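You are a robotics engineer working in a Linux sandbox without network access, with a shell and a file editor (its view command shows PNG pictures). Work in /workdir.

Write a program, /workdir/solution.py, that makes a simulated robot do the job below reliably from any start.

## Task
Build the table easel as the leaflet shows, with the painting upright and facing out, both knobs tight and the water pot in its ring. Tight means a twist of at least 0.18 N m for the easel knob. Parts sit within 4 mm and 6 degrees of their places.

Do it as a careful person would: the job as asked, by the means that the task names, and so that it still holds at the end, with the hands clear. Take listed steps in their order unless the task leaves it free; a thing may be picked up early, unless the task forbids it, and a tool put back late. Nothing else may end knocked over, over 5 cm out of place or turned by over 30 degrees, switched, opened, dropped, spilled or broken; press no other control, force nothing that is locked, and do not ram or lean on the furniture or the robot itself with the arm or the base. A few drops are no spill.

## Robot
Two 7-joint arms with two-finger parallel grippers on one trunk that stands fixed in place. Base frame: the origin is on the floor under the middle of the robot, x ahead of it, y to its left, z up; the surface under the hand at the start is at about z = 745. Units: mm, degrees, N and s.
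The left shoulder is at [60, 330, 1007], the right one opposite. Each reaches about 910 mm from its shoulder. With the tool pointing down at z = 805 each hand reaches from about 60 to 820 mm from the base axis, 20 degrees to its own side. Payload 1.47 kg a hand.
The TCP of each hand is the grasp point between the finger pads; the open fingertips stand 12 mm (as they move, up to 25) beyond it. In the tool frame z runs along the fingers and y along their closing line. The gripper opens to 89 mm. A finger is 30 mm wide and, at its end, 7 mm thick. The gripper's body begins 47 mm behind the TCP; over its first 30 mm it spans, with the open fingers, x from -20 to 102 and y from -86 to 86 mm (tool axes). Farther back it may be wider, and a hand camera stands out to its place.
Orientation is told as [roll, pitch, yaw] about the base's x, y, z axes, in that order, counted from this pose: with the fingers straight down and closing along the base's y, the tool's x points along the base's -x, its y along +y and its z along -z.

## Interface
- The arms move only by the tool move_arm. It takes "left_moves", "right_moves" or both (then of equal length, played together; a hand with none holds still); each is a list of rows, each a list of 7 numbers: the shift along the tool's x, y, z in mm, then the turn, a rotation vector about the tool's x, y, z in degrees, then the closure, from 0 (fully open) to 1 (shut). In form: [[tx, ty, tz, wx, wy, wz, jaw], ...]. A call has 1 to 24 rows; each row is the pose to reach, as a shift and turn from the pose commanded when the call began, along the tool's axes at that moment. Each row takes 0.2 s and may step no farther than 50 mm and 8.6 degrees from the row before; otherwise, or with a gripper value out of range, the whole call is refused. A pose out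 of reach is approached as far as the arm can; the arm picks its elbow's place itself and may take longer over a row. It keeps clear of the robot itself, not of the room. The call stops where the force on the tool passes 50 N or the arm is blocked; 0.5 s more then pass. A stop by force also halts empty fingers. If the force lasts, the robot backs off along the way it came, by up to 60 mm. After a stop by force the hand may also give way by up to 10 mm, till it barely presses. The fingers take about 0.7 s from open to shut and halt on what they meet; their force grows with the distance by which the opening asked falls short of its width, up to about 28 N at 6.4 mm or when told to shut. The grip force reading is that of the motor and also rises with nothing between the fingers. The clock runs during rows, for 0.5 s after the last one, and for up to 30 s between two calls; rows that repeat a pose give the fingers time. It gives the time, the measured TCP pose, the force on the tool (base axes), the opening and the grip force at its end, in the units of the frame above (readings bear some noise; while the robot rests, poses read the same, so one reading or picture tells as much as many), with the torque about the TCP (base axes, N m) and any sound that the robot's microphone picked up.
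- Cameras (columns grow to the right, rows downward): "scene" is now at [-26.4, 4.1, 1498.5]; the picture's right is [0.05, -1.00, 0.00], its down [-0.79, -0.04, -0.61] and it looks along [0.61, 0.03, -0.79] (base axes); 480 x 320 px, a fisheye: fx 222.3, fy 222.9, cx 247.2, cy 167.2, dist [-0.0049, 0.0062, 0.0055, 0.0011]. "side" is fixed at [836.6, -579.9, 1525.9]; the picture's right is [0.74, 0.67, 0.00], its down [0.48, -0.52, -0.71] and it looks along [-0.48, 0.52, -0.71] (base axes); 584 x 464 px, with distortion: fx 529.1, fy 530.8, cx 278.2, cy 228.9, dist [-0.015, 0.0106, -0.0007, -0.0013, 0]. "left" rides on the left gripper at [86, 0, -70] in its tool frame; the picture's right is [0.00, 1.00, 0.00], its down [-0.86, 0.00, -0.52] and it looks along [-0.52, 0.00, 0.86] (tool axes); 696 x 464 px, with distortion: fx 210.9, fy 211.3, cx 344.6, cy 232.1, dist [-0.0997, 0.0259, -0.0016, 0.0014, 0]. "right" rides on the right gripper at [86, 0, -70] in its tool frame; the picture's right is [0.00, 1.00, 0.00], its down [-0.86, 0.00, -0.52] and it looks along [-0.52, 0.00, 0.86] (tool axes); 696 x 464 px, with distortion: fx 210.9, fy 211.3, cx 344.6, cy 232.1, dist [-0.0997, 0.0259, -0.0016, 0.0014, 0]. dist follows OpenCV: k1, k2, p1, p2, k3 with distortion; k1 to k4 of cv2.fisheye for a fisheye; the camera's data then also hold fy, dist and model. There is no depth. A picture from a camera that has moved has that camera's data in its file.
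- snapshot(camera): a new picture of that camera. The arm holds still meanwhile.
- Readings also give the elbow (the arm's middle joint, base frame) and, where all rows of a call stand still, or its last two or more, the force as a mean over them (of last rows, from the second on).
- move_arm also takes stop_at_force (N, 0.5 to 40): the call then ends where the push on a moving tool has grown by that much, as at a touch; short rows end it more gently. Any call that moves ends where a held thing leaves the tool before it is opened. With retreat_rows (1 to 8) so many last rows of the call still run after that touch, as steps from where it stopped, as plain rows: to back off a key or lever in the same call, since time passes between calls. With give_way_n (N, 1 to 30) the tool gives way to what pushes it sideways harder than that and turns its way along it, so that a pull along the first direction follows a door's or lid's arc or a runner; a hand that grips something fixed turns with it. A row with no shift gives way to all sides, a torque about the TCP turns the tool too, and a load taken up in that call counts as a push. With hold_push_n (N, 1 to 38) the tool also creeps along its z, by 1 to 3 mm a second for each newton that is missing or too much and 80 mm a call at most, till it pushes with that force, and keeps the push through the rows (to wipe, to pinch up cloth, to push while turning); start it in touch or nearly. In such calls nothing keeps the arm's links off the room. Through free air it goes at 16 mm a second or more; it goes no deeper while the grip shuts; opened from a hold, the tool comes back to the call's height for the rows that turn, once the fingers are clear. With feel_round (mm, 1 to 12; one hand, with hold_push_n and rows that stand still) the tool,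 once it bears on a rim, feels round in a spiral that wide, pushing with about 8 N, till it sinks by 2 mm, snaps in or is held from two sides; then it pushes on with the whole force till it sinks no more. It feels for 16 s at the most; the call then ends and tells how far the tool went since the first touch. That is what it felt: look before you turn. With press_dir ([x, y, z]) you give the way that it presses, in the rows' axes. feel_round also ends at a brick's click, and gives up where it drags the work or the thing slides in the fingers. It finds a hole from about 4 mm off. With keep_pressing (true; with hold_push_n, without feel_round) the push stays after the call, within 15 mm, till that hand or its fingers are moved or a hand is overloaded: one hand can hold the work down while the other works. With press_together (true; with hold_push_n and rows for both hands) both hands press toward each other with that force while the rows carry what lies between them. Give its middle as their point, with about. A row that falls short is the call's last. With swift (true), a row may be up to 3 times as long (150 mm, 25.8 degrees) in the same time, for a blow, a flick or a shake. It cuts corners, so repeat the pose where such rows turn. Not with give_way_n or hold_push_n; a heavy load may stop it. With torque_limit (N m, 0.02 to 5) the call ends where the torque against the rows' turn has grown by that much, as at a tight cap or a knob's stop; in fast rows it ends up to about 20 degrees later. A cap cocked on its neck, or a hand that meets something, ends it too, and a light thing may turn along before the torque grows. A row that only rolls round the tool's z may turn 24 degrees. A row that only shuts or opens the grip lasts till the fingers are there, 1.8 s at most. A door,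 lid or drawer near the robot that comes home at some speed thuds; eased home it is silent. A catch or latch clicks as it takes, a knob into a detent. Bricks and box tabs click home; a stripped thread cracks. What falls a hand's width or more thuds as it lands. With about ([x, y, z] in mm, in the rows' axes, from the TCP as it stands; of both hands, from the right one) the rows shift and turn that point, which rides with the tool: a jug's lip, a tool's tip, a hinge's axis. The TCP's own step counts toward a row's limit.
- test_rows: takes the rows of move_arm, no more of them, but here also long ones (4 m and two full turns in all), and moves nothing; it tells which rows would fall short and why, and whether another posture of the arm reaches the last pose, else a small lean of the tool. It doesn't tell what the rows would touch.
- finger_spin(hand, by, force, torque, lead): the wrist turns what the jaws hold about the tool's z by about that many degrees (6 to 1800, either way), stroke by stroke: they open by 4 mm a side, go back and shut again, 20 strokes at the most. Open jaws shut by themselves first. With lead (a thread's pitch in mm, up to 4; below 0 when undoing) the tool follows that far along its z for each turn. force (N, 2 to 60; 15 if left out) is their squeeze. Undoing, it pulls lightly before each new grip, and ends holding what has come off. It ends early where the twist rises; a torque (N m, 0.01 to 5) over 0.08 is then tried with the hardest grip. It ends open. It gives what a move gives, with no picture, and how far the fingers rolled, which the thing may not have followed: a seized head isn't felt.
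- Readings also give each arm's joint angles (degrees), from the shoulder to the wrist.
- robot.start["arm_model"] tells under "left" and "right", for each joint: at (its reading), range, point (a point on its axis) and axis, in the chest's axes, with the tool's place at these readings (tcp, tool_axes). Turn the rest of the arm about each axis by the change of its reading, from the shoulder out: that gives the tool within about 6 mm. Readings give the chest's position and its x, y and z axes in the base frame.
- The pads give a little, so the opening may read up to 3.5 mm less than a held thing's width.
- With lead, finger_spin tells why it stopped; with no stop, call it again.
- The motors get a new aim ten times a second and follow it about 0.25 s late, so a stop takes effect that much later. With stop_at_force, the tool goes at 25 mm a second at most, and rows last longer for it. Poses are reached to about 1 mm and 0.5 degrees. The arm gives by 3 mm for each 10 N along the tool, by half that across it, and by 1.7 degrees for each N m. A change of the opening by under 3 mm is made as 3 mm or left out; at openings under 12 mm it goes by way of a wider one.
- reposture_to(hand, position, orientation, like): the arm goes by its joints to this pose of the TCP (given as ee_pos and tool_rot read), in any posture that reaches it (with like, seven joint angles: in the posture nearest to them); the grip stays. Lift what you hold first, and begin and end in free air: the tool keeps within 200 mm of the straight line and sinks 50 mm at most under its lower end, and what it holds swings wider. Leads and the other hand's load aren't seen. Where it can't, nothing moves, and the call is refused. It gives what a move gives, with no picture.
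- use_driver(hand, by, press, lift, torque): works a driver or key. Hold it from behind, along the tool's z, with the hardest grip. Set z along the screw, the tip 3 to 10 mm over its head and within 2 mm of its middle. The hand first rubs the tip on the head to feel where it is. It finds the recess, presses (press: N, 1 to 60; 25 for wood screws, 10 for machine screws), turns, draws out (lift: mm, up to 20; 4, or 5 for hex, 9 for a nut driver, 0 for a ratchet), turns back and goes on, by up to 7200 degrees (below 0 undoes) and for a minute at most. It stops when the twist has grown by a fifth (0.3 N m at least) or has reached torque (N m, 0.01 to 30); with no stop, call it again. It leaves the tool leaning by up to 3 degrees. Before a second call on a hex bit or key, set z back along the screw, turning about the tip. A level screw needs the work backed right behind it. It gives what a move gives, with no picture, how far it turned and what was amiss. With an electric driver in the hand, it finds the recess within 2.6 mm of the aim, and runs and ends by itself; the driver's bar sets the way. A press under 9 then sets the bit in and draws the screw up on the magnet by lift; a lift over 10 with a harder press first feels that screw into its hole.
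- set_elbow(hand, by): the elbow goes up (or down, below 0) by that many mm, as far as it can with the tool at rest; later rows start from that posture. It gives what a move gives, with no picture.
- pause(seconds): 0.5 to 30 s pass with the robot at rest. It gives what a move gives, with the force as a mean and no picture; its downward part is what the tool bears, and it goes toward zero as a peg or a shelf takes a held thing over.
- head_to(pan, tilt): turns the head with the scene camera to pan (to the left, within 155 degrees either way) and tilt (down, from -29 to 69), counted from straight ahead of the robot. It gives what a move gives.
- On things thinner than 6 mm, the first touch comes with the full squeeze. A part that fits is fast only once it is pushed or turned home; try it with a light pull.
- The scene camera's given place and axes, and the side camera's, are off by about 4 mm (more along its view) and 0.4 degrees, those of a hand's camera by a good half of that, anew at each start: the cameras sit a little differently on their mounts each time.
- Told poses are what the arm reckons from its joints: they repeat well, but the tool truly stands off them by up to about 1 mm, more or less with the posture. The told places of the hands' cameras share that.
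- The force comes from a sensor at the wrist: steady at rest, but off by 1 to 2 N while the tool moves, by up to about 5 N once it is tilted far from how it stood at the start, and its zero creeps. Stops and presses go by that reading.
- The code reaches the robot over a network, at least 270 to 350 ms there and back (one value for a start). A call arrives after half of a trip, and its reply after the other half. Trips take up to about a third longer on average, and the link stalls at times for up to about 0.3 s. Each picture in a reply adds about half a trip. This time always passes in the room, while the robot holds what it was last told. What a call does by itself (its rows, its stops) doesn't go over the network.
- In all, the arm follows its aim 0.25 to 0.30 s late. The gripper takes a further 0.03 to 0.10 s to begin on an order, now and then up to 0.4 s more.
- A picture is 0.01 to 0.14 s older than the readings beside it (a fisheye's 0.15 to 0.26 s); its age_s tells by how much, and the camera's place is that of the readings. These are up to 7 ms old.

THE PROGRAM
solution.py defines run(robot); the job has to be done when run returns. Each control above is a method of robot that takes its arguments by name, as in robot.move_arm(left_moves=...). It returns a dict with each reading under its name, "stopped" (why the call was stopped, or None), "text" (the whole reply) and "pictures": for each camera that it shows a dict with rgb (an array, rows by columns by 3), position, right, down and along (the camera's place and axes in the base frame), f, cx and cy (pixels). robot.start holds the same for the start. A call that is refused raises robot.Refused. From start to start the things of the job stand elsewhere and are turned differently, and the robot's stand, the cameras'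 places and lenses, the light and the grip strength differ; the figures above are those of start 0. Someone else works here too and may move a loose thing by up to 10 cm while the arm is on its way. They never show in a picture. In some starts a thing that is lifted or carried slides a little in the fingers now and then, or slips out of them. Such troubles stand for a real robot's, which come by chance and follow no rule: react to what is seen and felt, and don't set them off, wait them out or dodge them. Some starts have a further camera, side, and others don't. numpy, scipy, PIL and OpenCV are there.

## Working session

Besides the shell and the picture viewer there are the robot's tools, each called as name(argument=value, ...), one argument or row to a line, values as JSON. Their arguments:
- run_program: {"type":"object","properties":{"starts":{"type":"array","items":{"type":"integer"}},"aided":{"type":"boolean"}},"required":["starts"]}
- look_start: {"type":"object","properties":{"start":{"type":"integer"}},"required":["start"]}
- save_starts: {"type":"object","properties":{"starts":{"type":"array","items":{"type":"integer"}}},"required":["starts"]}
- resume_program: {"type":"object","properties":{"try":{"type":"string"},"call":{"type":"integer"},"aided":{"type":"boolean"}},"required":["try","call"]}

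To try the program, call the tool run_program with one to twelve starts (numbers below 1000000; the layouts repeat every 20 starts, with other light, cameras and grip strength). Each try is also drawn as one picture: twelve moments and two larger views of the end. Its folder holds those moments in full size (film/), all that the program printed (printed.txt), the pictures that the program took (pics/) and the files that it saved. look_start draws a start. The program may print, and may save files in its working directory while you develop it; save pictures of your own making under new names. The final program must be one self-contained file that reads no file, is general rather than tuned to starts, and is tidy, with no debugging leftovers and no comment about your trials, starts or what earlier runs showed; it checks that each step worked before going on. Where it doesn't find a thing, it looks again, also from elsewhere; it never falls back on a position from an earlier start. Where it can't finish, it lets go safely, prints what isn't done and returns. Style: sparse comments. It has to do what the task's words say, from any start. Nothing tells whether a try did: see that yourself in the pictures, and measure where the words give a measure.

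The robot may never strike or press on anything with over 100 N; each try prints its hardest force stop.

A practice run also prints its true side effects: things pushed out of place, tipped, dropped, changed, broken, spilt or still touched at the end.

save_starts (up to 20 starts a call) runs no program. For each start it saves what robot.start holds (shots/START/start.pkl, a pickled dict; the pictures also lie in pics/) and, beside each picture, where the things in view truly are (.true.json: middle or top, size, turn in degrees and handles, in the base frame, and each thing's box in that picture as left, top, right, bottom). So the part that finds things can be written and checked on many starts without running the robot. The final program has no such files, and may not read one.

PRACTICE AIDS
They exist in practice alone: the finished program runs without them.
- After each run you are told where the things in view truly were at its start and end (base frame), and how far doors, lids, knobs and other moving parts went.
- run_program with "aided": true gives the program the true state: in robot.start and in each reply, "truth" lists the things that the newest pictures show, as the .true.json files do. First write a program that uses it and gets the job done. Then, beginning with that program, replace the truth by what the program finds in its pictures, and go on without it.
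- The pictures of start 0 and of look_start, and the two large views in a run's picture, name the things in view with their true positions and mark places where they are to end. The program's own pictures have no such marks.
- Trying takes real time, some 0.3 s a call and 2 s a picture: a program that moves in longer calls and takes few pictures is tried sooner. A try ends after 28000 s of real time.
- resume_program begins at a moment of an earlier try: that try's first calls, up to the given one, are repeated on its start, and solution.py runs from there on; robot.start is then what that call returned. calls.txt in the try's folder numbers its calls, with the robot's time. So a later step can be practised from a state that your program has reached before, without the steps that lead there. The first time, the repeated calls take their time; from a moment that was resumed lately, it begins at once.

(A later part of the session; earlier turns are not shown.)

```bash
cd /workdir; cat dev/src/c_views.py dev/src/d_parts.py
```

```text
# ---------------------------------------------------------------- pictures and edge fitting

OAK, WALNUT, PALE, GREY, WHITE, BLUE, YELLOW, GREEN, STEEL = range(9)


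def ramp(values, start, end):
    return np.clip((values - start) / (end - start), 0, 1)


class View:
    """A hand camera's picture. mount is a list that holds the camera's present correction."""

    def __init__(self, picture, mount):
        self.mount, self.rgb = mount, picture["rgb"]
        self.told = placed(np.eye(4), picture["position"])
        axes = np.column_stack([picture[name] for name in ("right", "down", "along")])
        self.told[:3, :3] = Rotation.from_matrix(axes).as_matrix()
        self.focal = np.array([picture["f"], picture.get("fy", picture["f"])])
        self.centre = np.array([picture["cx"], picture["cy"]])
        self.dist = np.array(picture.get("dist", np.zeros(5)), float)
        self.image = cv2.GaussianBlur(64 * self.rgb.astype(np.uint16), (0, 0), 0.6)
        self.blockers = []

    @property
    def pose(self):
        return self.told @ self.mount[0]

    @property
    def eye(self):
        return self.pose[:3, 3]

    def project(self, points):
        local = apply(inverse(self.pose), points)
        depth = np.maximum(local[..., 2], 1e-3)
        x, y = local[..., 0] / depth, local[..., 1] / depth
        k1, k2, p1, p2, k3 = self.dist
        r2 = np.minimum(x * x + y * y, 25)
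        scale = 1 + r2 * (k1 + r2 * (k2 + r2 * k3))
        bent = [x * scale + 2 * p1 * x * y + p2 * (r2 + 2 * x * x), y * scale + p1 * (r2 + 2 * y * y) + 2 * p2 * x * y]
        return np.clip(self.centre + self.focal * np.stack(bent, -1), -9000, 9000)

    def rays(self, pixels):
        bent = (np.reshape(pixels, (-1, 1, 2)) - self.centre) / self.focal
        straight = cv2.undistortPointsIter(bent, np.eye(3), self.dist, None, None, (cv2.TERM_CRITERIA_COUNT, 20, 0))
        return unit(np.c_[straight[:, 0], np.ones(len(bent))]) @ self.pose[:3, :3].T

    def at_height(self, pixels, z):
        rays = self.rays(pixels)
        return self.eye + rays * ((z - self.eye[2]) / rays[:, 2:])

    def sample(self, pixels):
        grid = np.asarray(pixels, np.float32).reshape(len(pixels), -1, 2)
        values = cv2.remap(self.image, grid, None, cv2.INTER_CUBIC, borderMode=cv2.BORDER_REPLICATE)
        return values.reshape(*pixels.shape[:-1], 3) / np.float32(64)

    def shows(self, points, others=()):
        pixels = self.project(points)
        shown = ((pixels > 4) & (pixels < np.array(self.rgb.shape[1::-1]) - 5)).all(-1)
        for shape, pose, margin in self.blockers + [(shape, pose, 1.0) for shape, pose in others]:
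            back = inverse(pose)
            shown[shown] = ~shape.hides(apply(back, points[shown]), apply(back, self.eye), margin)
        return shown

    def tones(self):
        """The logarithm of the colours, counted from the table's grey."""
        pixels = self.image[:len(self.image) // 2:4, ::4].reshape(-1, 3) / 64
        brightness, saturation = pixels.mean(1), np.ptp(pixels, axis=1) / (pixels.max(1) + 1)
        bright = brightness >= 0.5 * np.percentile(brightness, 90)
        saturation[pixels.max(1) > 250] += 0.2
        grey = np.median(pixels[bright & (saturation <= np.percentile(saturation[bright], 30))], axis=0)
        return np.log((self.image / np.float32(64) + 3) / np.float32(grey + 3)).astype(np.float16)

    def colours(self):
        """How well each pixel matches each of the colours from OAK to STEEL, from 0 to 255."""
        red, green, blue = cv2.split(self.tones.astype(np.float32))
        light, warm, sunny = (red + green + blue) / 3, red - green, green - blue
        plain = ramp(np.abs(warm), 0.12, 0.06) * ramp(np.abs(sunny), 0.14, 0.07)
        return cv2.merge([cv2.convertScaleAbs(match, alpha=255) for match in (
            ramp(warm, 0.1, 0.2) * ramp(sunny, 0.12, 0.22) * ramp(sunny, 0.65, 0.5),
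            ramp(warm, 0.06, 0.14) * ramp(light, -0.05, -0.3) * ramp(warm - sunny, -0.06, 0.03),
            ramp(sunny, 0.04, 0.12) * ramp(light, -0.25, 0) * ramp(warm, 0.22, 0.16) * ramp(sunny, 0.5, 0.35),
            plain * ramp(light, -0.7, -0.4),
            plain * ramp(light, 0, 0.2),
            ramp(blue - red, 0.05, 0.25),
            ramp(sunny, 0.4, 0.6) * ramp(warm, -0.08, -0.02),
            ramp(warm, 0.03, -0.05) * ramp(sunny, 0.15, 0.3),
            ramp(np.abs(warm), 0.16, 0.08) * ramp(np.abs(sunny), 0.22, 0.1) * ramp(light, 0.1, -0.25))])

    def match(self, colour, points):
        """How well the picture matches the colour at those of the points that it shows."""
        columns, rows = np.round(self.project(points[self.shows(points)])).astype(int).T
        return self.colours[rows, columns, colour] / 255


def step_between(a, b):
    """How much two colours differ, with tint counted strongly, and how bright they are."""
    change, level = b - a, np.maximum(a + b, 0) / 2 + 12
    tint = change - level * (change.sum(-1) / level.sum(-1))[..., None]
    return np.sqrt((change ** 2).mean(-1) + 6 * (tint ** 2).mean(-1)), level.mean(-1) + 20


class Edges:
    """Where a view shows edges near the outline of a shape at a pose."""

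    def __init__(self, view, shape, pose, reach, others=(), keep=None):
        points, tangents = shape.outline(apply(inverse(pose), view.eye))
        shown = view.shows(apply(pose, points), others)
        points, tangents = points[shown], tangents[shown]
        pixels = view.project(apply(pose, points))
        along = view.project(apply(pose, points + tangents)) - pixels
        normals = unit(along)[:, ::-1] * [1, -1]
        stretch = np.maximum(0.6 * shape.spacing * length(along), 1.0)
        pairs = KDTree(pixels).query_pairs(2 * reach + 5, output_type="ndarray")
        i, j = np.r_[pairs, pairs[:, ::-1]].T
        apart = ((pixels[j] - pixels[i]) * normals[i]).sum(1)
        beside = ((np.abs(((pixels[j] - pixels[i]) * unit(along)[i]).sum(1)) < stretch[j])
                  & (np.abs((normals[i] * normals[j]).sum(1)) > 0.8)
                  & (length(np.cross(points[j] - points[i], tangents[i])) > 1.4))
        above, below = room = np.full((2, len(points)), 99.0)
        np.minimum.at(room, ((apart[beside] < 0).astype(int), i[beside]), np.abs(apart[beside]))
        chosen = (np.maximum(above, below) > 2.5) & (True if keep is None else keep(points))
        self.view, self.points, self.normals = view, points[chosen], normals[chosen]
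        self.weights = (np.clip(shape.spacing * length(along) / 3, 0, 1)
                        * np.clip(np.minimum(above, below) / 3.5, 0.4, 1) ** 3)[chosen]
        self.found, self.offsets, self.strength = pixels[chosen], np.zeros(chosen.sum()), np.zeros(chosen.sum())
        if chosen.any():
            self.search(reach, above[chosen], below[chosen])

    def search(self, reach, above, below):
        steps = np.arange(-np.ceil(reach) - 1.5, np.ceil(reach) + 1.6, 0.5)
        sideways = self.normals[:, ::-1] * [1, -1]
        grid = (self.found[:, None, None] + steps[:, None, None] * self.normals[:, None, None]
                + np.array([-1.3, 0, 1.3])[:, None] * sideways[:, None, None])
        colours = self.view.sample(grid)
        profile = colours.mean(2)
        slope, level = step_between(profile[:, :-2], profile[:, 2:])
        slant = np.sqrt(((colours[:, 2:-2, 2] - colours[:, 2:-2, 0]) ** 2).mean(2)) / 2.6
        before, here, after, steps = slope[:, :-2], slope[:, 1:-1], slope[:, 2:], steps[2:-2]
        contrast = np.maximum(here - slant - 0.7, 0) / level[:, 1:-1]
        strength = contrast ** 2 / (contrast ** 2 + 0.04 ** 2) * ((here >= before) & (here > after))
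        own = (steps < np.maximum(0.6 * above, 1.5)[:, None]) & (-steps < np.maximum(0.6 * below, 1.5)[:, None])
        merit = strength * contrast ** 0.3 * np.exp(-(steps / reach) ** 2) * np.where(own, 1, 0.4)
        best = np.arange(len(merit)), merit.argmax(1)
        bend = np.minimum(before[best] - 2 * here[best] + after[best], -1e-6)
        self.offsets = steps[best[1]] + np.clip(0.25 * (before[best] - after[best]) / bend, -0.3, 0.3)
        self.strength = strength[best]
        self.found = self.found + self.offsets[:, None] * self.normals

    def misses(self, pose):
        """How far each found edge lies from its place (pixels), and how that changes with a shift of its point."""
        world = apply(pose, self.points)
        pixels = self.view.project(world)
        gradient = ((self.view.project(world[:, None] + 0.1 * np.eye(3)) - pixels[:, None]) * self.normals[:, None])
        return ((self.found - pixels) * self.normals).sum(1), world, gradient.sum(2) * 10


def leverage(pose, points, gradient):
    """Gradients by a shift of the points, turned into gradients by a twist of the pose."""
    rotation = pose[:3, :3]
    return np.c_[gradient @ rotation, np.cross(points - pose[:3, 3], gradient) @ rotation]


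def slack(mm, degrees):
    return np.r_[np.broadcast_to(mm, 3), np.radians(np.broadcast_to(degrees, 3))]


LOOSE, RESTING, EDGE_NOISE = slack(20, 20), slack([20, 20, 1], [0.5, 0.5, 20]), 1.0


def fit(shape, pose, views, freedom=LOOSE, reaches=(6, 4, 2.5, 1.5), others=(), keep=None):
    """Moves the pose, as far as its freedom lets it, till the outline lies on edges in the views."""
    prior = pose
    for reach in reaches:
        found = [Edges(view, shape, pose, reach, others, keep) for view in views]
        for _ in range(3):
            normal, pull = np.diag(freedom ** -2.0), -untwist(inverse(prior) @ pose) / freedom ** 2
            for edges in found:
                miss, world, gradient = edges.misses(pose)
                rows = leverage(pose, world, gradient)
                weights = edges.weights * edges.strength / (1 + (miss / (0.4 * reach)) ** 2) ** 2 / EDGE_NOISE ** 2
                normal, pull = normal + rows.T @ (weights[:, None] * rows), pull + rows.T @ (weights * miss)
            pose = pose @ twist(np.linalg.solve(normal, pull))
    return pose


def sweep(shape, poses, views, others=(), keep=None):
    """That one of many poses, all near the first, which lays the outline on the clearest edges."""
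    poses, scores = np.asarray(poses), np.zeros(len(poses))
    for edges in (Edges(view, shape, poses[0], 1, others, keep) for view in views):
        if len(edges.points):
            pixels = edges.view.project(edges.points @ poses[:, :3, :3].mT + poses[:, None, :3, 3])
            slope, level = step_between(*(edges.view.sample(pixels + side * edges.normals) for side in (-1, 1)))
            scores += (slope / (slope + 0.15 * level)) @ edges.weights
    return poses[scores.argmax()]


def agreement(shape, pose, views, others=(), keep=None):
    """The share of the outline that the views bear out, and how much of it they show."""
    found = [Edges(view, shape, pose, 2, others, keep) for view in views]
    hits = sum((edges.weights * edges.strength * np.exp(-(edges.offsets / 1.2) ** 2)).sum() for edges in found)
    shown = sum(edges.weights.sum() for edges in found)
    return hits / (shown + 1.5), shown


# ---------------------------------------------------------------- the kit (origins on the underside, front is -y)

class Kind(Shape):
    """A shape with a name, the number of turns that leave it alike and the other ways in which it may lie.

    paint is its colour throughout, or pairs of a colour and of points just outside its surface.
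    """

    def __init__(self, name, paint, fold, tipped, *solids, **details):
        super().__init__(*solids, **details)
        self.name, self.paint, self.fold = name, paint, fold
        self.rests = [np.eye(4)] + [turn(axis, degrees) for axis, degrees in tipped]
        self.alike = [turn(EZ, 360 * i / fold) for i in range(fold)]
        self.cells = lattice(self.hull, 3 * self.spacing)

    def painted(self, eye):
        if isinstance(self.paint, int):
            return [(self.paint, self.cells)]
        return [(colour, points[~self.hides(points, eye)]) for colour, points in self.paint]


class Obstacle(Shape):
    """Boxes to keep clear of."""

    def __init__(self, boxes):
        self.hull = self.opaque = np.array(boxes)
        self.bounds, self.cylinders = np.array([self.hull[:, 0].min(0), self.hull[:, 1].max(0)]), ()


class Thing:
    """Something on the table. Once it is built in, seat is its pose on the base."""

    def __init__(self, kind, pose, merit=0.0):
        self.kind, self.pose, self.merit, self.seat = kind, pose, merit, None

    @property
    def middle(self):
        return apply(self.pose, self.kind.middle)


def circle(radius, z, count=8):
    return np.array([apply(turn(EZ, 360 * i / count), [radius, 0, z]) for i in range(count)])


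TABLE, SPAN, SOCKET_Y, RING_Y = 745.0, 55.0, 14.0, -61.0
SIDES, ROUND = (-1, 1), 24
HOLES = [square(s * SPAN, 0, 16.5) for s in SIDES]
FLOWERS = [(WHITE, np.linspace([-60, 0, 121], [60, 0, 121], 9)), (GREEN, np.linspace([-60, -8, 23], [60, -8, 23], 9)),
           (BLUE, np.linspace([-60, -8, 114], [60, -8, 114], 9)), (YELLOW, circle(11, -8)[:, [0, 2, 1]] + 82 * EZ)]
ROLLED = [(EX, 90), (EX, -90), (EX, 180)]

BASE = Kind("base", OAK, 1, [],
            [piece for s in SIDES for piece in pierced(box(s * 39, s * 71, -89, 89, 0, 28),
                                                       square(s * SPAN, SOCKET_Y, 15.6, 6))]
            + [box(-39, 39, -89, 89, 0, 6), box(-39, 39, 54, 84, 0, 22), box(-39, 39, -86, -36, 0, 18)],
            rims=[(0, RING_Y, 18, 18.5, 1)], spacing=4)
UPRIGHT = Kind("upright", [(OAK, np.concatenate([circle(7.7, z, 4) for z in (80, 120, 160, 200, 208)] + [circle(4.3, 218.2)])),
                           (STEEL, np.concatenate([circle(3.1, z, 6) for z in (221, 227, 233)]))], 4, [(EY, 90)],
               [square(0, 0, 15, 0, 210), square(0, 0, 10, 217.9, 218)], [(0, 0, 2.9, 218, 237.5)],
               fillers=[square(0, 0, 12.5, 210, 214), square(0, 0, 10, 214, 218)])
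STUD = Shape([square(0, 0, 15, 203, 210)], [(0, 0, 2.9, 218, 237.5)], fillers=UPRIGHT.opaque, spacing=1.5)
RISER = Kind("riser", WALNUT, 4, [(EY, 90)], pierced(square(0, 0, 32, 0, 22), square(0, 0, 16.5)), spacing=2)
LEDGE = Kind("ledge", OAK, 1, ROLLED, pierced(box(-90, 90, -13, 18, 0, 24), *HOLES)
             + [box(-90, 90, -38, -13, 0, 12), box(-90, 90, -38, -31, 0, 20)])
PAINTING = Kind("painting", FLOWERS, 1, [(EX, -90)], [box(-75, 75, -7.5, 7.5, 0, 120)], spacing=4)
CLAMP = Kind("clamp bar", WALNUT, 1, ROLLED, pierced(box(-75, 75, -13, 13, 5, 35), *HOLES)
             + [box(-75, 75, -40, -13, 9, 18), box(-75, 75, -40, -35, 0, 18)])
RAIL = Kind("head rail", OAK, 2, [(EX, 90)], [box(-75, 75, -12, 12, 0, 10)],
            rims=[(s * SPAN, 0, 3.75, z, up) for s in SIDES for z, up in ((0, -1), (10, 1))])
KNOB = Kind("knob", [(WALNUT, np.r_[circle(14.2, 12), circle(8, 24), circle(12, 3.8)]), (YELLOW, circle(6.5, -0.2, 12))],
            ROUND, [(EY, 90), (EY, 180)], cylinders=[(0, 0, 9, 0, 4), (0, 0, 14, 4, 19)],
            rims=[(0, 0, 3.8, 0, -1)], dome=6, spacing=2)
POT = Kind("water pot", [(BLUE, np.r_[circle(17.2, 10), circle(17.2, 26), circle(16, 36.2), circle(9, -0.2)])],
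           ROUND, [(EY, 90), (EY, 180)], cylinders=[(0, 0, 17, 0, 36)], rims=[(0, 0, 14.5, 36, 1)])
BOARD = Kind("board", PALE, 2, [], [box(-120, 120, -150, 150, 0, 8)], spacing=10)
LEAFLET = Obstacle([box(-235, 235, -10, 305, -200, 10)])
HOLDER = Obstacle([box(-55, 55, -15.5, 15.5, 0, 24)])
SLOT = Obstacle([box(-56, 56, s * 9, s * 17, 0, 18) for s in SIDES])
```

```bash
cd /workdir; cat dev/src/e_search.py dev/src/f_arm.py
```

```text
# ---------------------------------------------------------------- finding things on the table

SURE, LIKELY = 0.58, 0.14


def nearest_views(views, point, count):
    showing = [view for view in views if view.shows(point[None])[0]]
    return sorted(showing, key=lambda view: length(view.eye - point))[:count]


def overlap(kind, pose, thing):
    return (gap_to(thing.kind.hull, apply(inverse(thing.pose) @ pose, kind.cells)) < 1).mean()


def outlines(things):
    return [(thing.kind, thing.pose) for thing in things]


def likeness(kind, pose, views, others=()):
    """How like the thing the views look there (0 to 1), and the weight of the evidence for just this pose."""
    share, shown = agreement(kind, pose, views, others)
    matches = np.concatenate([view.match(colour, apply(pose, points)) for view in views
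                              for colour, points in kind.painted(apply(inverse(pose), view.eye))] + [[0.3]])
    return share * (0.3 + 0.7 * matches.mean()), shown * (share - 0.35) + 2 * (matches - 0.3).sum() * (
        not isinstance(kind.paint, int))


def best_fit(kind, poses, views, others):
    poses = [fit(kind, pose, views, slack(5, 6), (4, 2.5, 1.5), others) for pose in poses]
    (merit, _), pose = max(((likeness(kind, pose, views, others), pose) for pose in poses), key=lambda rated: rated[0][1])
    return Thing(kind, pose, merit)


def polish(thing, views, others):
    """The best fit that starts from the thing's pose or from a little beside it."""
    kind, nudges = thing.kind, [np.eye(4)]
    for axis, side in itertools.product(np.eye(3), SIDES):
        lever = length(np.cross(kind.points - kind.middle, axis)).max()
        nudges += [shift(*8 * side * axis), about(kind.middle, turn(axis, side * min(400 / lever, 28)))]
    thing = best_fit(kind, [thing.pose, about(thing.middle, turn(EZ, 180)) @ thing.pose], views, others)
    return best_fit(kind, [thing.pose @ nudge for nudge in nudges], views, others)


def grades(values):
    return np.clip(15 * values + 0.5, 0, 15).astype(np.uint8)


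class Chart:
    """Edges and colours of several views, laid over one another on level sheets above the table.

    A sheet has a layer for each colour, one for upright edges and one for each direction of level edges.
    """

    CELL, STEP, UPRIGHT, LEVEL, TURNS = 3.0, 4.0, 9, 10, 16

    def __init__(self, views, low, high, table):
        self.views, self.low, self.table, self.sheets = views, np.array(low, float), table, {}
        self.size = 4 * np.ceil((np.array(high) - low) / self.CELL / 4).astype(int)
        self.sights = [self.sight(view) for view in views]
        top = np.uint8(self.sheet(0)[GREY] + self.sheet(0)[PALE] > 8)
        top = cv2.morphologyEx(top, cv2.MORPH_OPEN, np.ones((7, 7)))
        self.top = cv2.fillConvexPoly(top, cv2.convexHull(cv2.findNonZero(top)), 1) if top.any() else top + 1

    @staticmethod
    def sight(view):
        """A picture of brightness, of tint, and of where the hand and its load leave the sight free."""
        height, width = view.rgb.shape[:2]
        pixels = np.stack(np.meshgrid(np.arange(3.5, width, 8), np.arange(3.5, height, 8)), -1)
        free = view.shows(view.eye + 400 * view.rays(pixels)).reshape(pixels.shape[:2]).astype(np.float32)
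        red, green, blue = cv2.split(cv2.GaussianBlur(view.tones.astype(np.float32), (0, 0), 0.6))
        return (1000 * cv2.merge([green, 1.7 * (red - blue), cv2.resize(free, (width, height))])).astype(np.int16)

    def sheet(self, height):
        level = round(height / self.STEP)
        if level not in self.sheets:
            self.sheets[level] = self.lay(self.table + level * self.STEP)
        return self.sheets[level]

    def lay(self, z):
        cells = self.low + self.CELL * (4 * np.moveaxis(np.indices(self.size // 4), 0, -1) + 1.5)
        points = np.dstack([cells, np.full(cells.shape[:2], z)])
        total, level, upright, colours = 0.3, 0, 0, 0
        for view, sight in zip(self.views, self.sights):
            ray = points - view.eye
            grid, way, weight = (cv2.resize(np.float32(part), None, fx=4, fy=4)
                                 for part in (view.project(points), unit(ray[..., :2]), (400 / length(ray)) ** 3))
            *tones, free = cv2.split(cv2.remap(sight, grid, None, cv2.INTER_LINEAR))
            weight *= free > 990
            tensor = sum((cv2.Scharr(tone, cv2.CV_32F, 0, 1) + 1j * cv2.Scharr(tone, cv2.CV_32F, 1, 0)) ** 2
                         for tone in tones)
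            edges = tensor * (-weight / (np.abs(tensor) + 2800 ** 2))
            total, level = total + weight, level + edges
            upright = upright + (edges * (way[..., 0] - 1j * way[..., 1]) ** 2).real
            colours = colours + weight[..., None] * cv2.remap(view.colours, grid, None, cv2.INTER_NEAREST)
        edges = [upright] + [(level * np.complex64(np.exp(-2j * np.pi * i / self.TURNS))).real
                             for i in range(self.TURNS)]
        edges = [grades(layer / total) for layer in edges]
        return ([grades(layer / (255 * total)) for layer in cv2.split(colours)]
                + [(layer + cv2.dilate(layer, None) + 1) // 2 for layer in edges])

    def marks(self, kind, rest):
        """What the sheets should show of a thing lying so: groups of marks, each a point, a layer and a direction."""
        eye = apply(inverse(rest), [1, 2, 9000])
        points, tangents = kind.outline(eye)
        points, tangents = apply(rest, points), tangents @ rest[:3, :3].T
        below = (length(points[:, None, :2] - points[:, :2]) < 0.7 * kind.spacing) & (points[:, 2:] < points[:, 2] - 2)
        level = (np.abs(tangents[:, 2]) < 0.5) & ~below.any(1) & (points[:, 2] < 150)
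        lengthwise = np.abs(tangents[:, 0]) > 0.7
        groups = [[(point, self.LEVEL, heading(tangent)) for point, tangent in zip(points[chosen], tangents[chosen])]
                  for chosen in (level & lengthwise, level & ~lengthwise)]
        upright = apply(rest, kind.points[np.abs(kind.tangents @ rest[2, :3]) > 0.99])
        groups.append([(point - EZ * (point[2] % 40), self.UPRIGHT, None) for point in upright if point[2] > 80])
        groups.append([(point - EZ * (point[2] > 40) * wrap(point[2], 40), colour, None)
                       for colour, spots in kind.painted(eye) for point in apply(rest, spots)])
        choose = np.random.default_rng(0).permutation
        return [[group[i] for i in choose(len(group))[:17]] for group in groups if group]

    def gather(self, marks, yaw, lift):
        """For each cell, how well the marks are borne out if the thing lies there."""
        total = np.zeros(self.size, np.uint8)
        offsets = np.round(apply(turn(EZ, yaw), [mark[0] for mark in marks])[:, :2] / self.CELL).astype(int)
        windows = np.c_[np.maximum(-offsets, 0), np.maximum(offsets, 0), np.maximum(self.size - np.abs(offsets), 0)]
        for (point, layer, way), (a, b, c, d, h, w) in zip(marks, windows.tolist()):
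            layer += 0 if way is None else round((way + yaw) / 180 * self.TURNS) % self.TURNS
            total[a:a + h, b:b + w] += self.sheet(point[2] + lift)[layer][c:c + h, d:d + w]
        return cv2.LUT(total, np.float32(np.log(np.arange(256) / (15 * len(marks)) + 0.1)))

    def guesses(self, kind, rests, lifts):
        """Scores and poses of the places that look most like the thing, the best first."""
        found = []
        for rest in rests:
            rest = shift(*-apply(rest, kind.middle)[:2], -kind.lowest(rest)) @ rest
            period = 360 / kind.fold if abs(rest[2, 2]) > 0.99 else 360
            yaws = np.linspace(0, period, int(np.ceil(period * min(kind.radius, 150) / 340)), endpoint=False)
            groups, trials = self.marks(kind, rest), list(itertools.product(yaws, lifts))
            best, which = np.full(self.size, -99, np.float32), np.zeros(self.size, np.int16)
            for index, trial in enumerate(trials):
                score = sum(self.gather(marks, *trial) for marks in groups)
                which[score > best] = index
                best = np.maximum(best, score)
            best = np.exp(best / len(groups)) * self.top
            for _ in range(14):
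                i, j = np.unravel_index(best.argmax(), best.shape)
                yaw, lift = trials[which[i, j]]
                place = [*self.low + self.CELL * np.array([i, j]), self.table + lift]
                found.append((float(best[i, j]), flat(place, yaw) @ rest))
                best[max(i - 7, 0):i + 8, max(j - 7, 0):j + 8] = 0
        return sorted(found, key=lambda guess: -guess[0])

    def find(self, kind, count, known, rests):
        """The things of this kind that the views show, besides the known ones."""
        lifts = (0,) if kind is BOARD else (0, 8, 16)
        solid = [thing for thing in known if thing.kind is not BOARD]
        guesses = [pose for _, pose in self.guesses(kind, rests, lifts)
                   if all(overlap(kind, pose, thing) < 0.15 for thing in solid)]
        found = []
        for _ in range(count + 4):
            if not guesses or sum(thing.merit > SURE for thing in found) >= count:
                break
            middle = apply(guesses[0], kind.middle)
            views = nearest_views(self.views, middle, 4)
            poses = [pose for pose in guesses if length(apply(pose, kind.middle) - middle) < 16]
            poses += [about(middle, turn(EZ, 180)) @ pose for pose in poses if kind.fold == 1 or abs(pose[2, 2]) < 0.5]
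            found.append(best_fit(kind, poses, views, outlines(solid)))
            guesses = [guess for guess in guesses if length(apply(guess, kind.middle) - middle) >= 16
                       and (found[-1].merit < SURE or overlap(kind, guess, found[-1]) < 0.15)]
        things = []
        for thing in sorted(found, key=lambda thing: -thing.merit):
            if thing.merit > LIKELY and all(overlap(kind, thing.pose, other) < 0.15 for other in things):
                things.append(thing)
        return things[:count]

    def cloth(self):
        """A cover for the large yellow patches, which are not of the kit."""
        patches = cv2.morphologyEx(np.uint8(self.sheet(32)[YELLOW] > 8), cv2.MORPH_OPEN, np.ones((15, 15)))
        places = self.low + self.CELL * (6 * np.argwhere(patches[3::6, 3::6]) + 3)
        cover = [square(x, y, 40, 0, 75) for x, y in places]
        return [Thing(Obstacle(cover), shift(z=self.table))] if cover else []


def find_leaflet(views):
    """The leaflet leans behind the kit: its foot is a long step from the table's grey up to white."""
    points = lattice([box(500, 980, -600, 600, TABLE, TABLE)], 3).reshape(160, 400, 3)
    steps, total = 0, 0.5
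    for view in views:
        pixels = np.float32(view.project(points))
        tones, grey = np.log(np.maximum(view.sample(pixels), 5)), cv2.remap(view.colours[..., GREY], pixels, None, 1)
        shown = view.shows(points)
        shown &= np.roll(shown, 5, 0) & np.roll(shown, -3, 0)
        rise = cv2.dilate((np.roll(tones, -1, 0) - np.roll(tones, 1, 0)).min(2), np.ones((3, 1)))
        steps, total = steps + shown * (ramp(rise, 0.02, 0.12) * np.roll(grey, 5, 0) / 255 - 0.2), total + shown
    found = []
    for yaw in np.arange(-40, 41, 1.5):
        end = np.round(70 * turn(EZ, yaw)[1::-1, 1]).astype(int)
        line = cv2.line(np.zeros((141, 141)), (70 - end).tolist(), (70 + end).tolist(), 1)
        score = cv2.filter2D(steps / total, -1, line / line.sum(), borderType=cv2.BORDER_CONSTANT)
        found.append((score.max(), yaw, score.argmax()))
    score, yaw, cell = max(found)
    return [Thing(LEAFLET, flat(points.reshape(-1, 3)[cell], yaw - 90) @ turn(EX, 62))] if score > 0.15 else []


# ---------------------------------------------------------------- the arms

OPEN, UPPER_ARM, FOREARM, WRIST_OFFSET, HAND_LENGTH = 88.8, 297.7, 351.2, 76.0, 247.0
IDLE_HAND = Obstacle([box(-60, 120, -80, 80, -300, 25)])


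class Mishap(Exception):
    """A step went wrong and may be tried again."""


def reach_of_tips(width):
    return np.sqrt(55 ** 2 - (width / 2 - 8.9) ** 2) - 30


def hand_shape(width):
    """What the hand hides from its camera."""
    tip, half = reach_of_tips(width), width / 2
    return Obstacle([box(-16, 16, s * half, s * (half + 14), tip - 40, tip) for s in SIDES]
                    + [box(-14, 14, s * (half - 6), s * (half + 46), -70, tip - 38) for s in SIDES]
                    + [box(-20, 32, -54, 54, -150, -42)])


def hand_balls(width):
    """Balls (x, y, z, radius) that cover the gripper, its camera and the wrist."""
    tip, half = reach_of_tips(width), width / 2
    side = np.array([(x, half + 3.5, tip - 3.5, 3.5) for x in (-12, -4, 4, 12)]
                    + [(x, half + 6.5, tip - z, 7) for x in (-8.5, 0, 8.5) for z in (14, 24, 34)]
                    + [(0, half + 11, tip - 46, 15), (0, half + 26, tip - 61, 17), (5, 29, -70, 27), (0, 18, -110, 38)])
    return np.r_[side, side * [1, -1, 1, 1], [(5, 0, -70, 27), (-39, 0, -91, 24), (92, 0, -79, 26), (60, 0, -105, 22),
                                              (0, 0, -150, 45), (0, 0, -195, 55), (0, 0, -250, 58)]]


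def load_balls(kind, hold):
    cells = apply(hold, lattice([kind.bounds], 16))
    return np.c_[cells, np.full(len(cells), 9.0)]


class Arm:
    """aim is the commanded pose, load the thing in the fingers and hold its pose in the tool's axes."""

    def __init__(self, robot, hand):
        self.robot, self.hand, self.reply = robot, hand, robot.start
        model = robot.start["arm_model"][hand]
        self.shoulder = robot.start["chest position"] + np.array(model["point"][0]) @ robot.start["chest axes"]
        self.side, self.sense = np.sign(self.shoulder[1]), np.sign(np.dot(model["axis"][6], model["tool_axes"][2]))
        self.mount, self.aim, self.opening = [np.eye(4)], self.pose, OPEN
        self.aside = tool_pose([250, self.side * 530, TABLE + 315], 180)
        self.load = self.hold = None

    def read(self, name):
        return np.array(self.reply[f"{self.hand}_{name}"], float)

    @property
    def pose(self):
        roll, pitch, yaw = self.read("tool_rot")
        return flat(self.read("ee_pos"), yaw) @ turn(EY, pitch) @ turn(EX, roll) @ DOWN

    @property
    def roll(self):
        return self.sense * self.read("joint angles")[6]

    def bearing(self, point):
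        return heading(point - self.shoulder)

    def posture(self, poses):
        """With the elbow up: points on the forearm, the last joint's roll, and how near the arm is to its limits."""
        x, z = poses[:, :3, 0], poses[:, :3, 2]
        flange = poses[:, :3, 3] - HAND_LENGTH * z - self.shoulder
        forearm = unit(flange * [1, 1, 0])
        for _ in range(4):
            out = across(forearm, z)
            wrist = flange - WRIST_OFFSET * out
            span, line = length(wrist), unit(wrist)
            up = across(EZ, line)
            dip = np.arccos(np.clip((FOREARM ** 2 + span ** 2 - UPPER_ARM ** 2) / (2 * FOREARM * span), -1, 1))[:, None]
            forearm = np.cos(dip + 0.22) * line - np.sin(dip + 0.22) * up
        to_elbow = FOREARM * (np.sin(dip) * up - np.cos(dip) * line)
        links = self.shoulder + wrist[:, None] + np.linspace(0, 0.6, 4)[:, None] * to_elbow[:, None]
        roll = np.degrees(np.arctan2(dot(np.cross(out, x), z), dot(out, x)))
        limits = np.c_[ramp(span, 585, 644), ramp(span, 250, 150), ramp(dot(forearm, z), 0.85, 0.99),
                       ramp(dot(across(z, forearm), across(up, forearm)), -0.4, 0.3), ramp(np.abs(roll), 110, 160)]
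        return links, roll, limits

    def play(self, poses, **limits):
        """Runs through the poses, a row each. Tells whether it was stopped on the way."""
        for first in range(0, len(poses), 24):
            start, batch = self.aim, poses[first:first + 24]
            steps = [inverse(start) @ pose for pose in batch]
            rows = np.array([[*step[:3, 3], *turn_vector(step), 1 - self.opening / OPEN] for step in steps])
            self.reply = self.robot.move_arm(**{self.hand + "_moves": rows.tolist()}, **limits)
            self.aim, stopped = batch[-1], self.reply["stopped"]
            if stopped and "row's line" in stopped:
                way = (self.aim - start)[:3, 3]
                self.aim = blend(start, self.aim, (self.pose - start)[:3, 3] @ way / (way @ way + 1e-6))
            if distance(self.aim, self.pose) > 6 or angle_between(self.aim, self.pose) > 4:
                self.aim, stopped = self.pose, True
            elif stopped and "row's line" not in stopped:
                self.aim = self.pose
            if self.load and self.read("width") < 3:
                lost, self.load = self.load, None
                lost.merit = 0
                raise Mishap(f"the {lost.kind.name} slipped out of the fingers")
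            if stopped:
                return True
        return False

    def go(self, *goals, step=40.0, **limits):
        poses = [self.aim]
        for goal in goals:
            start = poses[-1]
            count = int(max(distance(start, goal) / step, angle_between(start, goal) / 8)) + 1
            poses += [blend(start, goal, (i + 1) / count) for i in range(count)]
        return self.play(poses[1:], **limits)

    def put(self, *goals, **limits):
        """Takes the load through these poses."""
        return self.go(*[goal @ inverse(self.hold) for goal in goals], **limits)

    def feel(self, goal, force=2.5, step=1.5):
        """Takes the load toward the goal till it touches. Tells how far above the goal it ends."""
        self.put(goal, step=step, stop_at_force=force)
        return (self.pose @ self.hold - goal)[2, 3]

    def spin(self, by, step, sink=0.0, **limits):
        """Sinks along the tool's z, then rolls round it."""
        start = self.aim @ shift(z=sink)
        return self.play([start @ turn(EZ, angle) for angle in np.linspace(0, by, int(abs(by) / step) + 2)], **limits)

    def grip(self, opening):
        if opening:
            self.load = None
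        self.opening = opening
        self.play([self.aim])

    def view(self, reply):
        view = View(reply["pictures"][self.hand], self.mount)
        view.blockers.append((hand_shape(self.read("width")), self.pose, 2.5))
        return view

    def look(self):
        """A new view. It also shows how the load sits in the fingers."""
        view = self.view(self.robot.snapshot(camera=self.hand))
        if self.load:
            kind = self.load.kind
            self.load.pose = fit(kind, self.pose @ self.hold, [view], slack([3, 0.5, 3], [0.5, 3, 0.5]), (8, 5, 3, 1.5))
            self.hold = inverse(self.pose) @ self.load.pose
            view.blockers.append((kind, self.load.pose, 2.0))
        return view
```

```bash
cd /workdir; cat dev/src/g_bench.py dev/src/h_handling.py
```

```text
# ---------------------------------------------------------------- the table and the ways across it

KIT = {BASE: 1, UPRIGHT: 2, PAINTING: 1, LEDGE: 1, CLAMP: 1, RAIL: 1, POT: 1, RISER: 2, KNOB: 2}
AREA, OVERHEAD, STUD_TIP = ((150, -620), (860, 580)), TABLE + 300, 243.5
STATIONS = {"left": ((390, 330), (520, 370), (580, 60), (320, 110)),
            "right": ((300, -340), (600, -350), (540, -130), (360, -70))}
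UNSEEN = Obstacle([box(190, 1100, -900, 900, 0, 265)])


class Bench:
    """What is known of the things on the table: parts of the kit, boards, and fixtures to keep clear of."""

    def __init__(self, robot):
        self.arms = [Arm(robot, hand) for hand in HANDS]
        self.first_views = [arm.view(robot.start) for arm in self.arms]
        self.parts, self.boards, self.fixtures = [], [], [Thing(UNSEEN, shift(z=TABLE))]

    def loose(self, kind):
        return [part for part in self.parts if part.kind is kind and part.seat is None]

    def built_in(self, *kinds):
        return [part for part in self.parts if part.seat is not None and part.kind in (kinds or KIT)]

    def standing(self, *besides):
        return [part for part in self.parts if part not in besides and all(part is not arm.load for arm in self.arms)]

    @property
    def base(self):
        if not self.loose(BASE):
            raise Mishap("the base is not to be seen")
        return self.loose(BASE)[0]

    def move_base(self, pose):
        self.base.pose = pose
        for part in self.built_in():
            part.pose = pose @ part.seat

    def gaps(self, arm, poses, balls, ignored=None):
        """For each pose, how far each ball of the hand and forearm is from anything else; and the balls' radii."""
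        links = arm.posture(poses)[0]
        centres = np.concatenate([balls[:, :3] @ poses[:, :3, :3].mT + poses[:, None, :3, 3], links], 1).reshape(-1, 3)
        sizes = np.r_[balls[:, 3], np.full(links.shape[1], 55.0)]
        radii = np.tile(sizes, len(poses))
        gaps = np.minimum(centres[:, 2] - radii - TABLE - 18 * (radii > 20), 50)
        others = [Thing(IDLE_HAND, other.aside) for other in self.arms if other is not arm]
        for thing in self.standing(ignored) + self.boards + self.fixtures + others:
            local = apply(inverse(thing.pose), centres)
            near = gap_to(thing.kind.bounds[None], local) - radii < gaps
            gaps[near] = np.minimum(gaps[near], gap_to(thing.kind.hull, local[near]) - radii[near])
        return gaps.reshape(len(poses), -1), sizes

    def awkwardness(self, arm, poses, balls, ignored=None):
        """For each pose, 0 where it is easy, a few where it is tight, and over 100 where it can't be taken."""
        listed = np.reshape(poses, (-1, 4, 4))
        limits, (gaps, radii) = arm.posture(listed)[2], self.gaps(arm, listed, balls, ignored)
        tight = ramp(gaps, 2 + 0.8 * radii, -2).max(1)
        cost = 2 * (limits ** 2).sum(1) + 5 * tight ** 2 + 100 * (np.maximum(limits.max(1), tight) >= 1)
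        return cost.reshape(np.shape(poses)[:-2])

    @staticmethod
    def cover(arm):
        if arm.load:
            return np.r_[hand_balls(arm.read("width")), load_balls(arm.load.kind, arm.hold)]
        return hand_balls(arm.opening)

    @staticmethod
    def routes(arm, goal):
        """Ways to the goal, the shortest first. The hand turns the way that its last joint allows."""
        start, end = arm.aim[:3, 3], goal[:3, 3]
        first = lean_and_yaw(arm.aim)
        change = lean_and_yaw(goal) - first
        spin = arm.roll - arm.posture(goal[None])[1][0] + arm.bearing(end) - arm.bearing(start)
        change[3] = spin + wrap(change[3] - spin)
        low = max(start[2], end[2])
        heights = [low] + [z for z in TABLE + np.arange(120, 420, 35) if z > low + 10]
        middle = (start + end)[:2] / 2
        vias = [middle] + [middle + offset for radius in (90, 190) for offset in circle(radius, 0, 6)[:, :2]]
        ways = [np.array([start, start, (start + end) / 2, end, end])]
        ways += [np.array([start, [*start[:2], z], [*via, z], [*end[:2], z], end]) for z in heights for via in vias]
        for corners in sorted(ways, key=lambda way: length(np.diff(way, axis=0)).sum()):
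            stages, steps = np.c_[corners, [0, 0, 0.5, 1, 1]], []
            for a, b in zip(stages, stages[1:]):
                count = int(np.ceil(max(length((b - a)[:3]) / 35, (b - a)[3] * length(change) / 7) - 0.01))
                steps += list(np.linspace(a, b, count + 1)[1:])
            yield np.array([placed(turn((first + share * change)[:3]) @ turn(EZ, first[3] + share * change[3]) @ DOWN,
                                   point) for *point, share in steps[:-1] + [stages[-1]]])

    def route(self, arm, goal):
        balls, best, best_margin = self.cover(arm), None, -99
        ends = np.array([arm.aim, goal])
        at_ends = self.gaps(arm, ends, balls)[0].min(1)
        for poses in self.routes(arm, goal):
            if arm.posture(poses)[2][:, :2].max() < 1:
                gaps = self.gaps(arm, poses, balls)[0].min(1)
                wanted = (at_ends - 2 + 0.15 * length(poses[:, None, :3, 3] - ends[:, :3, 3])).min(1)
                margin = (gaps - np.minimum(wanted, 18)).min()
                if margin >= 0:
                    return poses
                if margin > best_margin and (gaps > np.minimum(wanted, 4)).all():
                    best, best_margin = poses, margin
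        if best is None:
            raise Mishap(f"there is no free way for the {arm.hand} hand")
        return best

    def drive(self, arm, goal):
        if arm.play(self.route(arm, goal)) and arm.play(self.route(arm, goal)):
            raise Mishap(f"the {arm.hand} hand is held up on its way")
        astray = distance(arm.aim, arm.pose) > 1.5 or angle_between(arm.aim, arm.pose) > 0.8
        arm.aim = blend(arm.aim, arm.pose, 1 if astray else 0.25)

    def park(self, arm):
        if distance(arm.aim, arm.aside) > 10:
            self.drive(arm, arm.aside)

    def travel(self, arm, goal):
        self.park(self.arms[arm is self.arms[0]])
        self.drive(arm, goal)

    def look_from(self, arm, poses, count):
        """Views from the first of the poses that can be taken, if need be from higher up."""
        choices = np.array([[raised(pose, height) for height in (0, 30, 70, 120, 170)] for pose in poses])
        costs = self.awkwardness(arm, choices, self.cover(arm)) + 0.4 * np.arange(5)
        views = []
        for i in np.argsort(np.maximum(costs.min(1), 2), kind="stable")[:count]:
            if costs[i].min() < 100:
                self.travel(arm, choices[i, costs[i].argmin()])
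                views.append(arm.look())
        return views or [arm.look()]

    def overview(self, offset=0):
        views = []
        for arm in self.arms:
            stations = [tool_pose([x - offset, y + arm.side * offset, OVERHEAD], 180) for x, y in STATIONS[arm.hand]]
            views += self.look_from(arm, stations, len(stations))
        return views

    def take_stock(self, chart, kinds):
        """Finds the loose parts of these kinds afresh."""
        self.parts = [part for part in self.parts if part not in self.standing(*self.built_in()) or part.kind not in kinds]
        for kind in kinds:
            count = KIT[kind] - sum(part.kind is kind for part in self.parts)
            if count:
                self.parts += chart.find(kind, count, self.standing(), kind.rests if kind.radius < 40 else kind.rests[:1])

    def survey(self):
        for arm in self.arms:
            self.park(arm)
        views = self.overview()
        self.take_stock(Chart(views, *AREA, TABLE), (BASE, UPRIGHT, PAINTING))
        self.fixtures = find_leaflet(self.first_views + views)
        for arm in reversed(self.arms):
            self.calibrate(arm)
        chart = Chart(views, *AREA, TABLE)
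        self.boards = [Thing(BOARD, flat([*board.middle[:2], TABLE], yaw_of(board.pose)))
                       for board in chart.find(BOARD, 2, [], BOARD.rests)]
        self.take_stock(chart, list(KIT)[1:])
        self.fixtures += chart.cloth() + [Thing(SLOT, painting.pose) for painting in self.loose(PAINTING)]
        for a, b in itertools.combinations([upright.pose[:3, 3] for upright in self.loose(UPRIGHT)], 2):
            self.fixtures.append(Thing(HOLDER, flat([*(a + b)[:2] / 2, TABLE + 8], heading(a - b))))

    def calibrate(self, arm):
        """Finds how the camera sits on its mount, from views of the base all round."""
        base, stations = self.base, []
        for roll, pitch in ((0, -12), (120, 0), (55, 18), (-55, 18), (-120, 0)):
            yaw = arm.bearing(base.middle) + 180 + roll
            stations.append(tool_pose(base.middle, yaw, pitch) @ shift(0, 0, -150))
        views = self.look_from(arm, stations, len(stations))
        marks = lattice([BASE.bounds], 80)

        def misses(change, seen):
            found = [apply(view.told @ twist(change[:6]) @ pose, marks) for view, pose in zip(views, seen)]
            return np.r_[np.ravel(found - apply(base.pose @ twist(change[6:]), marks)) / 0.5, change[:6] / slack(2.5, 0.3)]

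        for _ in range(2):
            seen = [inverse(view.pose) @ fit(BASE, base.pose, [view]) for view in views]
            change = least_squares(misses, np.zeros(12), loss="soft_l1", x_scale="jac", args=(seen,)).x
            arm.mount[0], pose = twist(change[:6]), base.pose @ twist(change[6:])
            base.pose = flat(pose[:3, 3], yaw_of(pose))

    def locate(self, arm, thing, yaw):
        """Looks closely for the thing round about its last place. Gives the views."""
        kind, middle = thing.kind, thing.middle
        above = tool_pose(middle + 165 * EZ, yaw)
        offsets = (0, 50), (-30, -50), (60, 0), (-70, 0), (50, 90), (50, -90), (-70, 90), (-70, -90)
        views = self.look_from(arm, [above @ shift(*offset) for offset in offsets], 2)
        known = self.standing(thing) if kind is not BASE else self.standing(thing, *self.built_in())
        best = polish(thing, views, outlines(known))
        if best.merit < min(SURE, 0.9 * thing.merit):
            reach = 120 + np.ptp(apply(best.pose, kind.points)[:, :2], axis=0).max() / 2
            chart = Chart(views, middle[:2] - reach, middle[:2] + reach, TABLE)
            chart.top[:] = 1
            found = [polish(other, views, outlines(known)) for other in chart.find(kind, 1, known, kind.rests)]
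            best = max([best] + found, key=lambda other: other.merit)
        thing.pose, thing.merit = best.pose, best.merit * (best.merit > 0.2)
        if not thing.merit:
            raise Mishap(f"the {kind.name} is no longer where it was")
        return views

    def check_base(self, arm, views):
        """Brings the base's pose up to date. Tells whether it still stood where it was."""
        base, others = self.base, outlines(self.standing(self.base))
        pose = fit(BASE, base.pose, views, slack([5, 5, 0.2], [0.05, 0.05, 3]), others=others)
        share, shown = agreement(BASE, pose, views, others)
        stayed = share > 0.3 or shown < 20
        if not stayed:
            self.locate(arm, base, lean_and_yaw(arm.aim)[3])
        self.move_base(pose if share > 0.3 else base.pose)
        return stayed

    def check_studs(self, views):
        """The uprights have play in their sockets: finds how they lean."""
        for upright in self.built_in(UPRIGHT):
            foot, others = upright.seat[:3, 3], outlines(self.standing(upright))
            offsets = sorted(lattice([square(0, 0, 13, 0, 0)], 0.52), key=length)
            pose = sweep(STUD, [self.base.pose @ shift(*foot + offset) for offset in offsets], views, others)
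            pose = fit(STUD, pose, views, slack([1, 1, 0.3], [0.01, 0.01, 2]), (1.5, 1.5), others)
            tip = apply(inverse(self.base.pose) @ pose, [0, 0, 237.5])
            upright.seat = placed(aligning(EZ, unit(tip - foot)), foot)
        self.move_base(self.base.pose)


# ---------------------------------------------------------------- picking up and setting down

Grasp = collections.namedtuple("Grasp", "pose width opening cost")


def grasps(width, places, pitches, margins=(20, 11)):
    """Grasps across a part's y. A place is x, y and the height down to which the fingers reach."""
    found = []
    for (i, (x, y, z)), pitch, yaw, (j, margin) in itertools.product(enumerate(places), pitches, (0, 180),
                                                                     enumerate(margins)):
        height = z + 15 * (np.cos(np.radians(pitch)) + abs(np.sin(np.radians(pitch))))
        pose = tool_pose([x, y, height], yaw, pitch) @ shift(z=15 - reach_of_tips(width))
        found.append(Grasp(pose, width, width + margin, 1.2 * i + 0.8 * j + abs(pitch) / 25))
    return found


def rolling_grasps(kind, quarters):
    width = np.ptp(kind.bounds[:, 1])
    return [Grasp(tool_pose(kind.middle, 0, 90 * quarters + pitch) @ shift(z=5 - reach_of_tips(width)),
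                  width, width + margin, abs(pitch) / 25 + (margin < 20))
            for pitch in (0, -15, 15) for margin in (20, 11)]


PITCHES = (0, -12, 12, -25, 25)
GRASPS = {UPRIGHT: grasps(15, [(0, 0, 175)], PITCHES, (26,)),
          RISER: grasps(32, [(0, 0, 5), (0, 0, 12)], PITCHES),
          LEDGE: grasps(56, [(0, -10, 4), (0, -10, 10)], PITCHES),
          PAINTING: grasps(15, [(0, 0, 86)], PITCHES, (26,)),
          CLAMP: grasps(26, [(0, 0, 20)], PITCHES),
          RAIL: grasps(24, [(0, 0, -3), (0, 0, 2)], PITCHES),
          KNOB: grasps(28, [(0, 0, 6), (0, 0, 11)], (0,)),
          POT: grasps(34, [(0, 0, 18)], (0, -15, 15, -25, 25, 35))}


class Handler(Bench):
    def pick_costs(self, arm, thing, grasp):
        """How awkward the grasp is for each of the thing's like turns."""
        tools = [thing.pose @ alike @ grasp.pose for alike in thing.kind.alike]
        ways = [[tool @ shift(z=-back) for back in (0, 12, 30, 65)] + [raised(tool, 45)] for tool in tools]
        lean = np.array([1 + tool[2, 2] for tool in tools])
        return self.awkwardness(arm, ways, hand_balls(grasp.opening), thing).max(1) + 4 * lean

    def place_costs(self, arm, thing, grasp, step):
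        """For each of the thing's like turns, how awkward the step is, and how far above its seat the hand ends."""
        way = np.array([self.base.pose @ shift(*offset) @ step.seat for offset in step.way])
        tools = way @ np.array(thing.kind.alike)[:, None] @ grasp.pose
        costs = np.maximum.accumulate(self.awkwardness(arm, tools, hand_balls(grasp.width + 12), thing), axis=1)
        costs = costs + np.where(step.way[:, 2] > step.slide, 1000, 0.025 * step.way[:, 2])
        return costs.min(1), step.way[costs.argmin(1), 2]

    def choose(self, thing, choices, step=None):
        """The easiest way to take the thing: its cost, the arm, the grasp and the thing's like turn."""
        plans = []
        for arm, grasp in itertools.product(self.arms, choices):
            costs = self.pick_costs(arm, thing, grasp) + grasp.cost + ramp(arm.side * thing.middle[1], 0, -200)
            if step and costs.min() < min([plan[0] for plan in plans] + [100]):
                costs = costs + self.place_costs(arm, thing, grasp, step)[0].min()
            plans.append((costs.min(), arm, grasp, thing.kind.alike[costs.argmin()]))
        return min(plans, key=lambda plan: plan[0])

    def plan(self, thing, step):
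        """How to take the thing, and whether that lets the step follow at once."""
        quarters = round(tilt_of(thing.pose) / 90)
        if quarters and thing.kind.radius < 40:
            return *self.choose(thing, rolling_grasps(thing.kind, quarters)), False
        plan = self.choose(thing, GRASPS[thing.kind], step)
        return (*plan, True) if plan[0] < 100 else (*self.choose(thing, GRASPS[thing.kind]), False)

    def fetch(self, thing, step):
        """Picks the thing up for the step, or lays it where it can be picked up for it."""
        kind = thing.kind
        _, arm, grasp, alike, _ = self.plan(thing, step)
        views = self.locate(arm, thing, lean_and_yaw(thing.pose @ alike @ grasp.pose)[3])
        cost, arm, grasp, alike, ready = self.plan(thing, step)
        if cost >= 100:
            raise Mishap(f"no hand can get at the {kind.name}")
        thing.pose, arm.opening = thing.pose @ alike, grasp.opening
        self.travel(arm, thing.pose @ grasp.pose @ shift(z=-65))
        views.append(arm.look())
        others = outlines(self.standing(thing))
        thing.pose = fit(kind, thing.pose, views, slack(3, 3), (4, 2.5, 1.5), others)
        if likeness(kind, thing.pose, views[-1:], others)[0] < 0.4 * thing.merit:
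            raise Mishap(f"the {kind.name} has moved")
        tool = thing.pose @ grasp.pose
        arm.go(tool @ shift(z=-55))
        arm.go(tool, step=5, stop_at_force=5)
        if distance(arm.pose, tool) < 4:
            arm.grip(0)
        if abs(arm.read("width") + 1 - grasp.width) > 3.5:
            self.let_go(arm, grasp.opening, arm.aim @ shift(z=-65))
            raise Mishap(f"the fingers missed the {kind.name}")
        arm.load, arm.hold = thing, inverse(grasp.pose @ shift(*(inverse(tool) @ arm.pose)[:3, 3] * [1, 0, 1]))
        arm.go(raised(arm.aim, 45), step=12)
        arm.look()
        if not ready:
            self.lay_ready(arm, round(tilt_of(thing.pose) / 90))

    @staticmethod
    def let_go(arm, opening, *retreat):
        if arm.load:
            arm.load.pose = arm.pose @ arm.hold
        arm.grip(min(opening, OPEN))
        arm.go(*retreat, step=20)

    def free_spot(self, arm, lying, sweep=()):
        """A frame on a board at which there is room for the load, lying so, and for the hand in these poses."""
        spots = np.array([board.pose @ flat([x, y, 8], yaw) for board in self.boards for x in (-80, -40, 0, 40, 80)
                          for y in (-62, 62) for yaw in range(0, 360, 30)]).reshape(-1, 1, 4, 4)
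        tool, width = lying @ inverse(arm.hold), arm.read("width")
        costs = (self.awkwardness(arm, spots @ [raised(tool, 12), raised(tool, 50)], self.cover(arm)).max(1)
                 + self.awkwardness(arm, spots @ [raised(pose, 6) for pose in (tool, *sweep)], hand_balls(width + 30)).max(1)
                 + length(spots[:, 0, :2, 3] - [400, 0]) / 200)
        if not (costs < 100).any():
            raise Mishap(f"there is no room to lay the {arm.load.kind.name} down")
        return spots[costs.argmin(), 0]

    def lay_ready(self, arm, quarters=0):
        """Lays the load on a free spot, and there rolls it between the fingertips by so many quarter turns."""
        thing, width = arm.load, arm.read("width")
        kind = thing.kind

        def lying(quarters):
            rest = turn(EY, -90 * quarters)
            return shift(*-apply(rest, kind.middle)[:2], -kind.lowest(rest)) @ rest

        def arc(start, end, height):
            return [tool_pose(height * EZ, 0, pitch) @ shift(z=3 - reach_of_tips(width))
                    for pitch in np.linspace(start, end, int(abs(end - start) / 7.5) + 2)]

        def height(quarters):
            return apply(lying(quarters), kind.middle)[2]

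        clear = max(16, height(0) + 1, height(1) + 1)
        spot = self.free_spot(arm, lying(quarters), arc(-32, 58, clear)[::3] if quarters else ())
        self.travel(arm, raised(spot @ lying(quarters), 30) @ inverse(arm.hold))
        arm.look()
        arm.put(raised(spot @ lying(quarters), 8))
        arm.feel(raised(spot @ lying(quarters), -3))
        pitch = -np.degrees(np.arcsin(arm.aim[:3, 2] @ spot[:3, 0]))
        for left in range(quarters, 0, -1):
            arm.grip(width + 7)
            arm.go(*spot @ (arc(pitch, -32, clear + 1) + arc(-32, -32, height(left))))
            arm.grip(0)
            arm.go(*spot @ (arc(-32, 58, clear + 10) + arc(58, 58, clear)))
            pitch = 58
        self.let_go(arm, width + 14, raised(arm.aim @ shift(z=-40), 20))
        thing.pose = spot @ lying(0)
```

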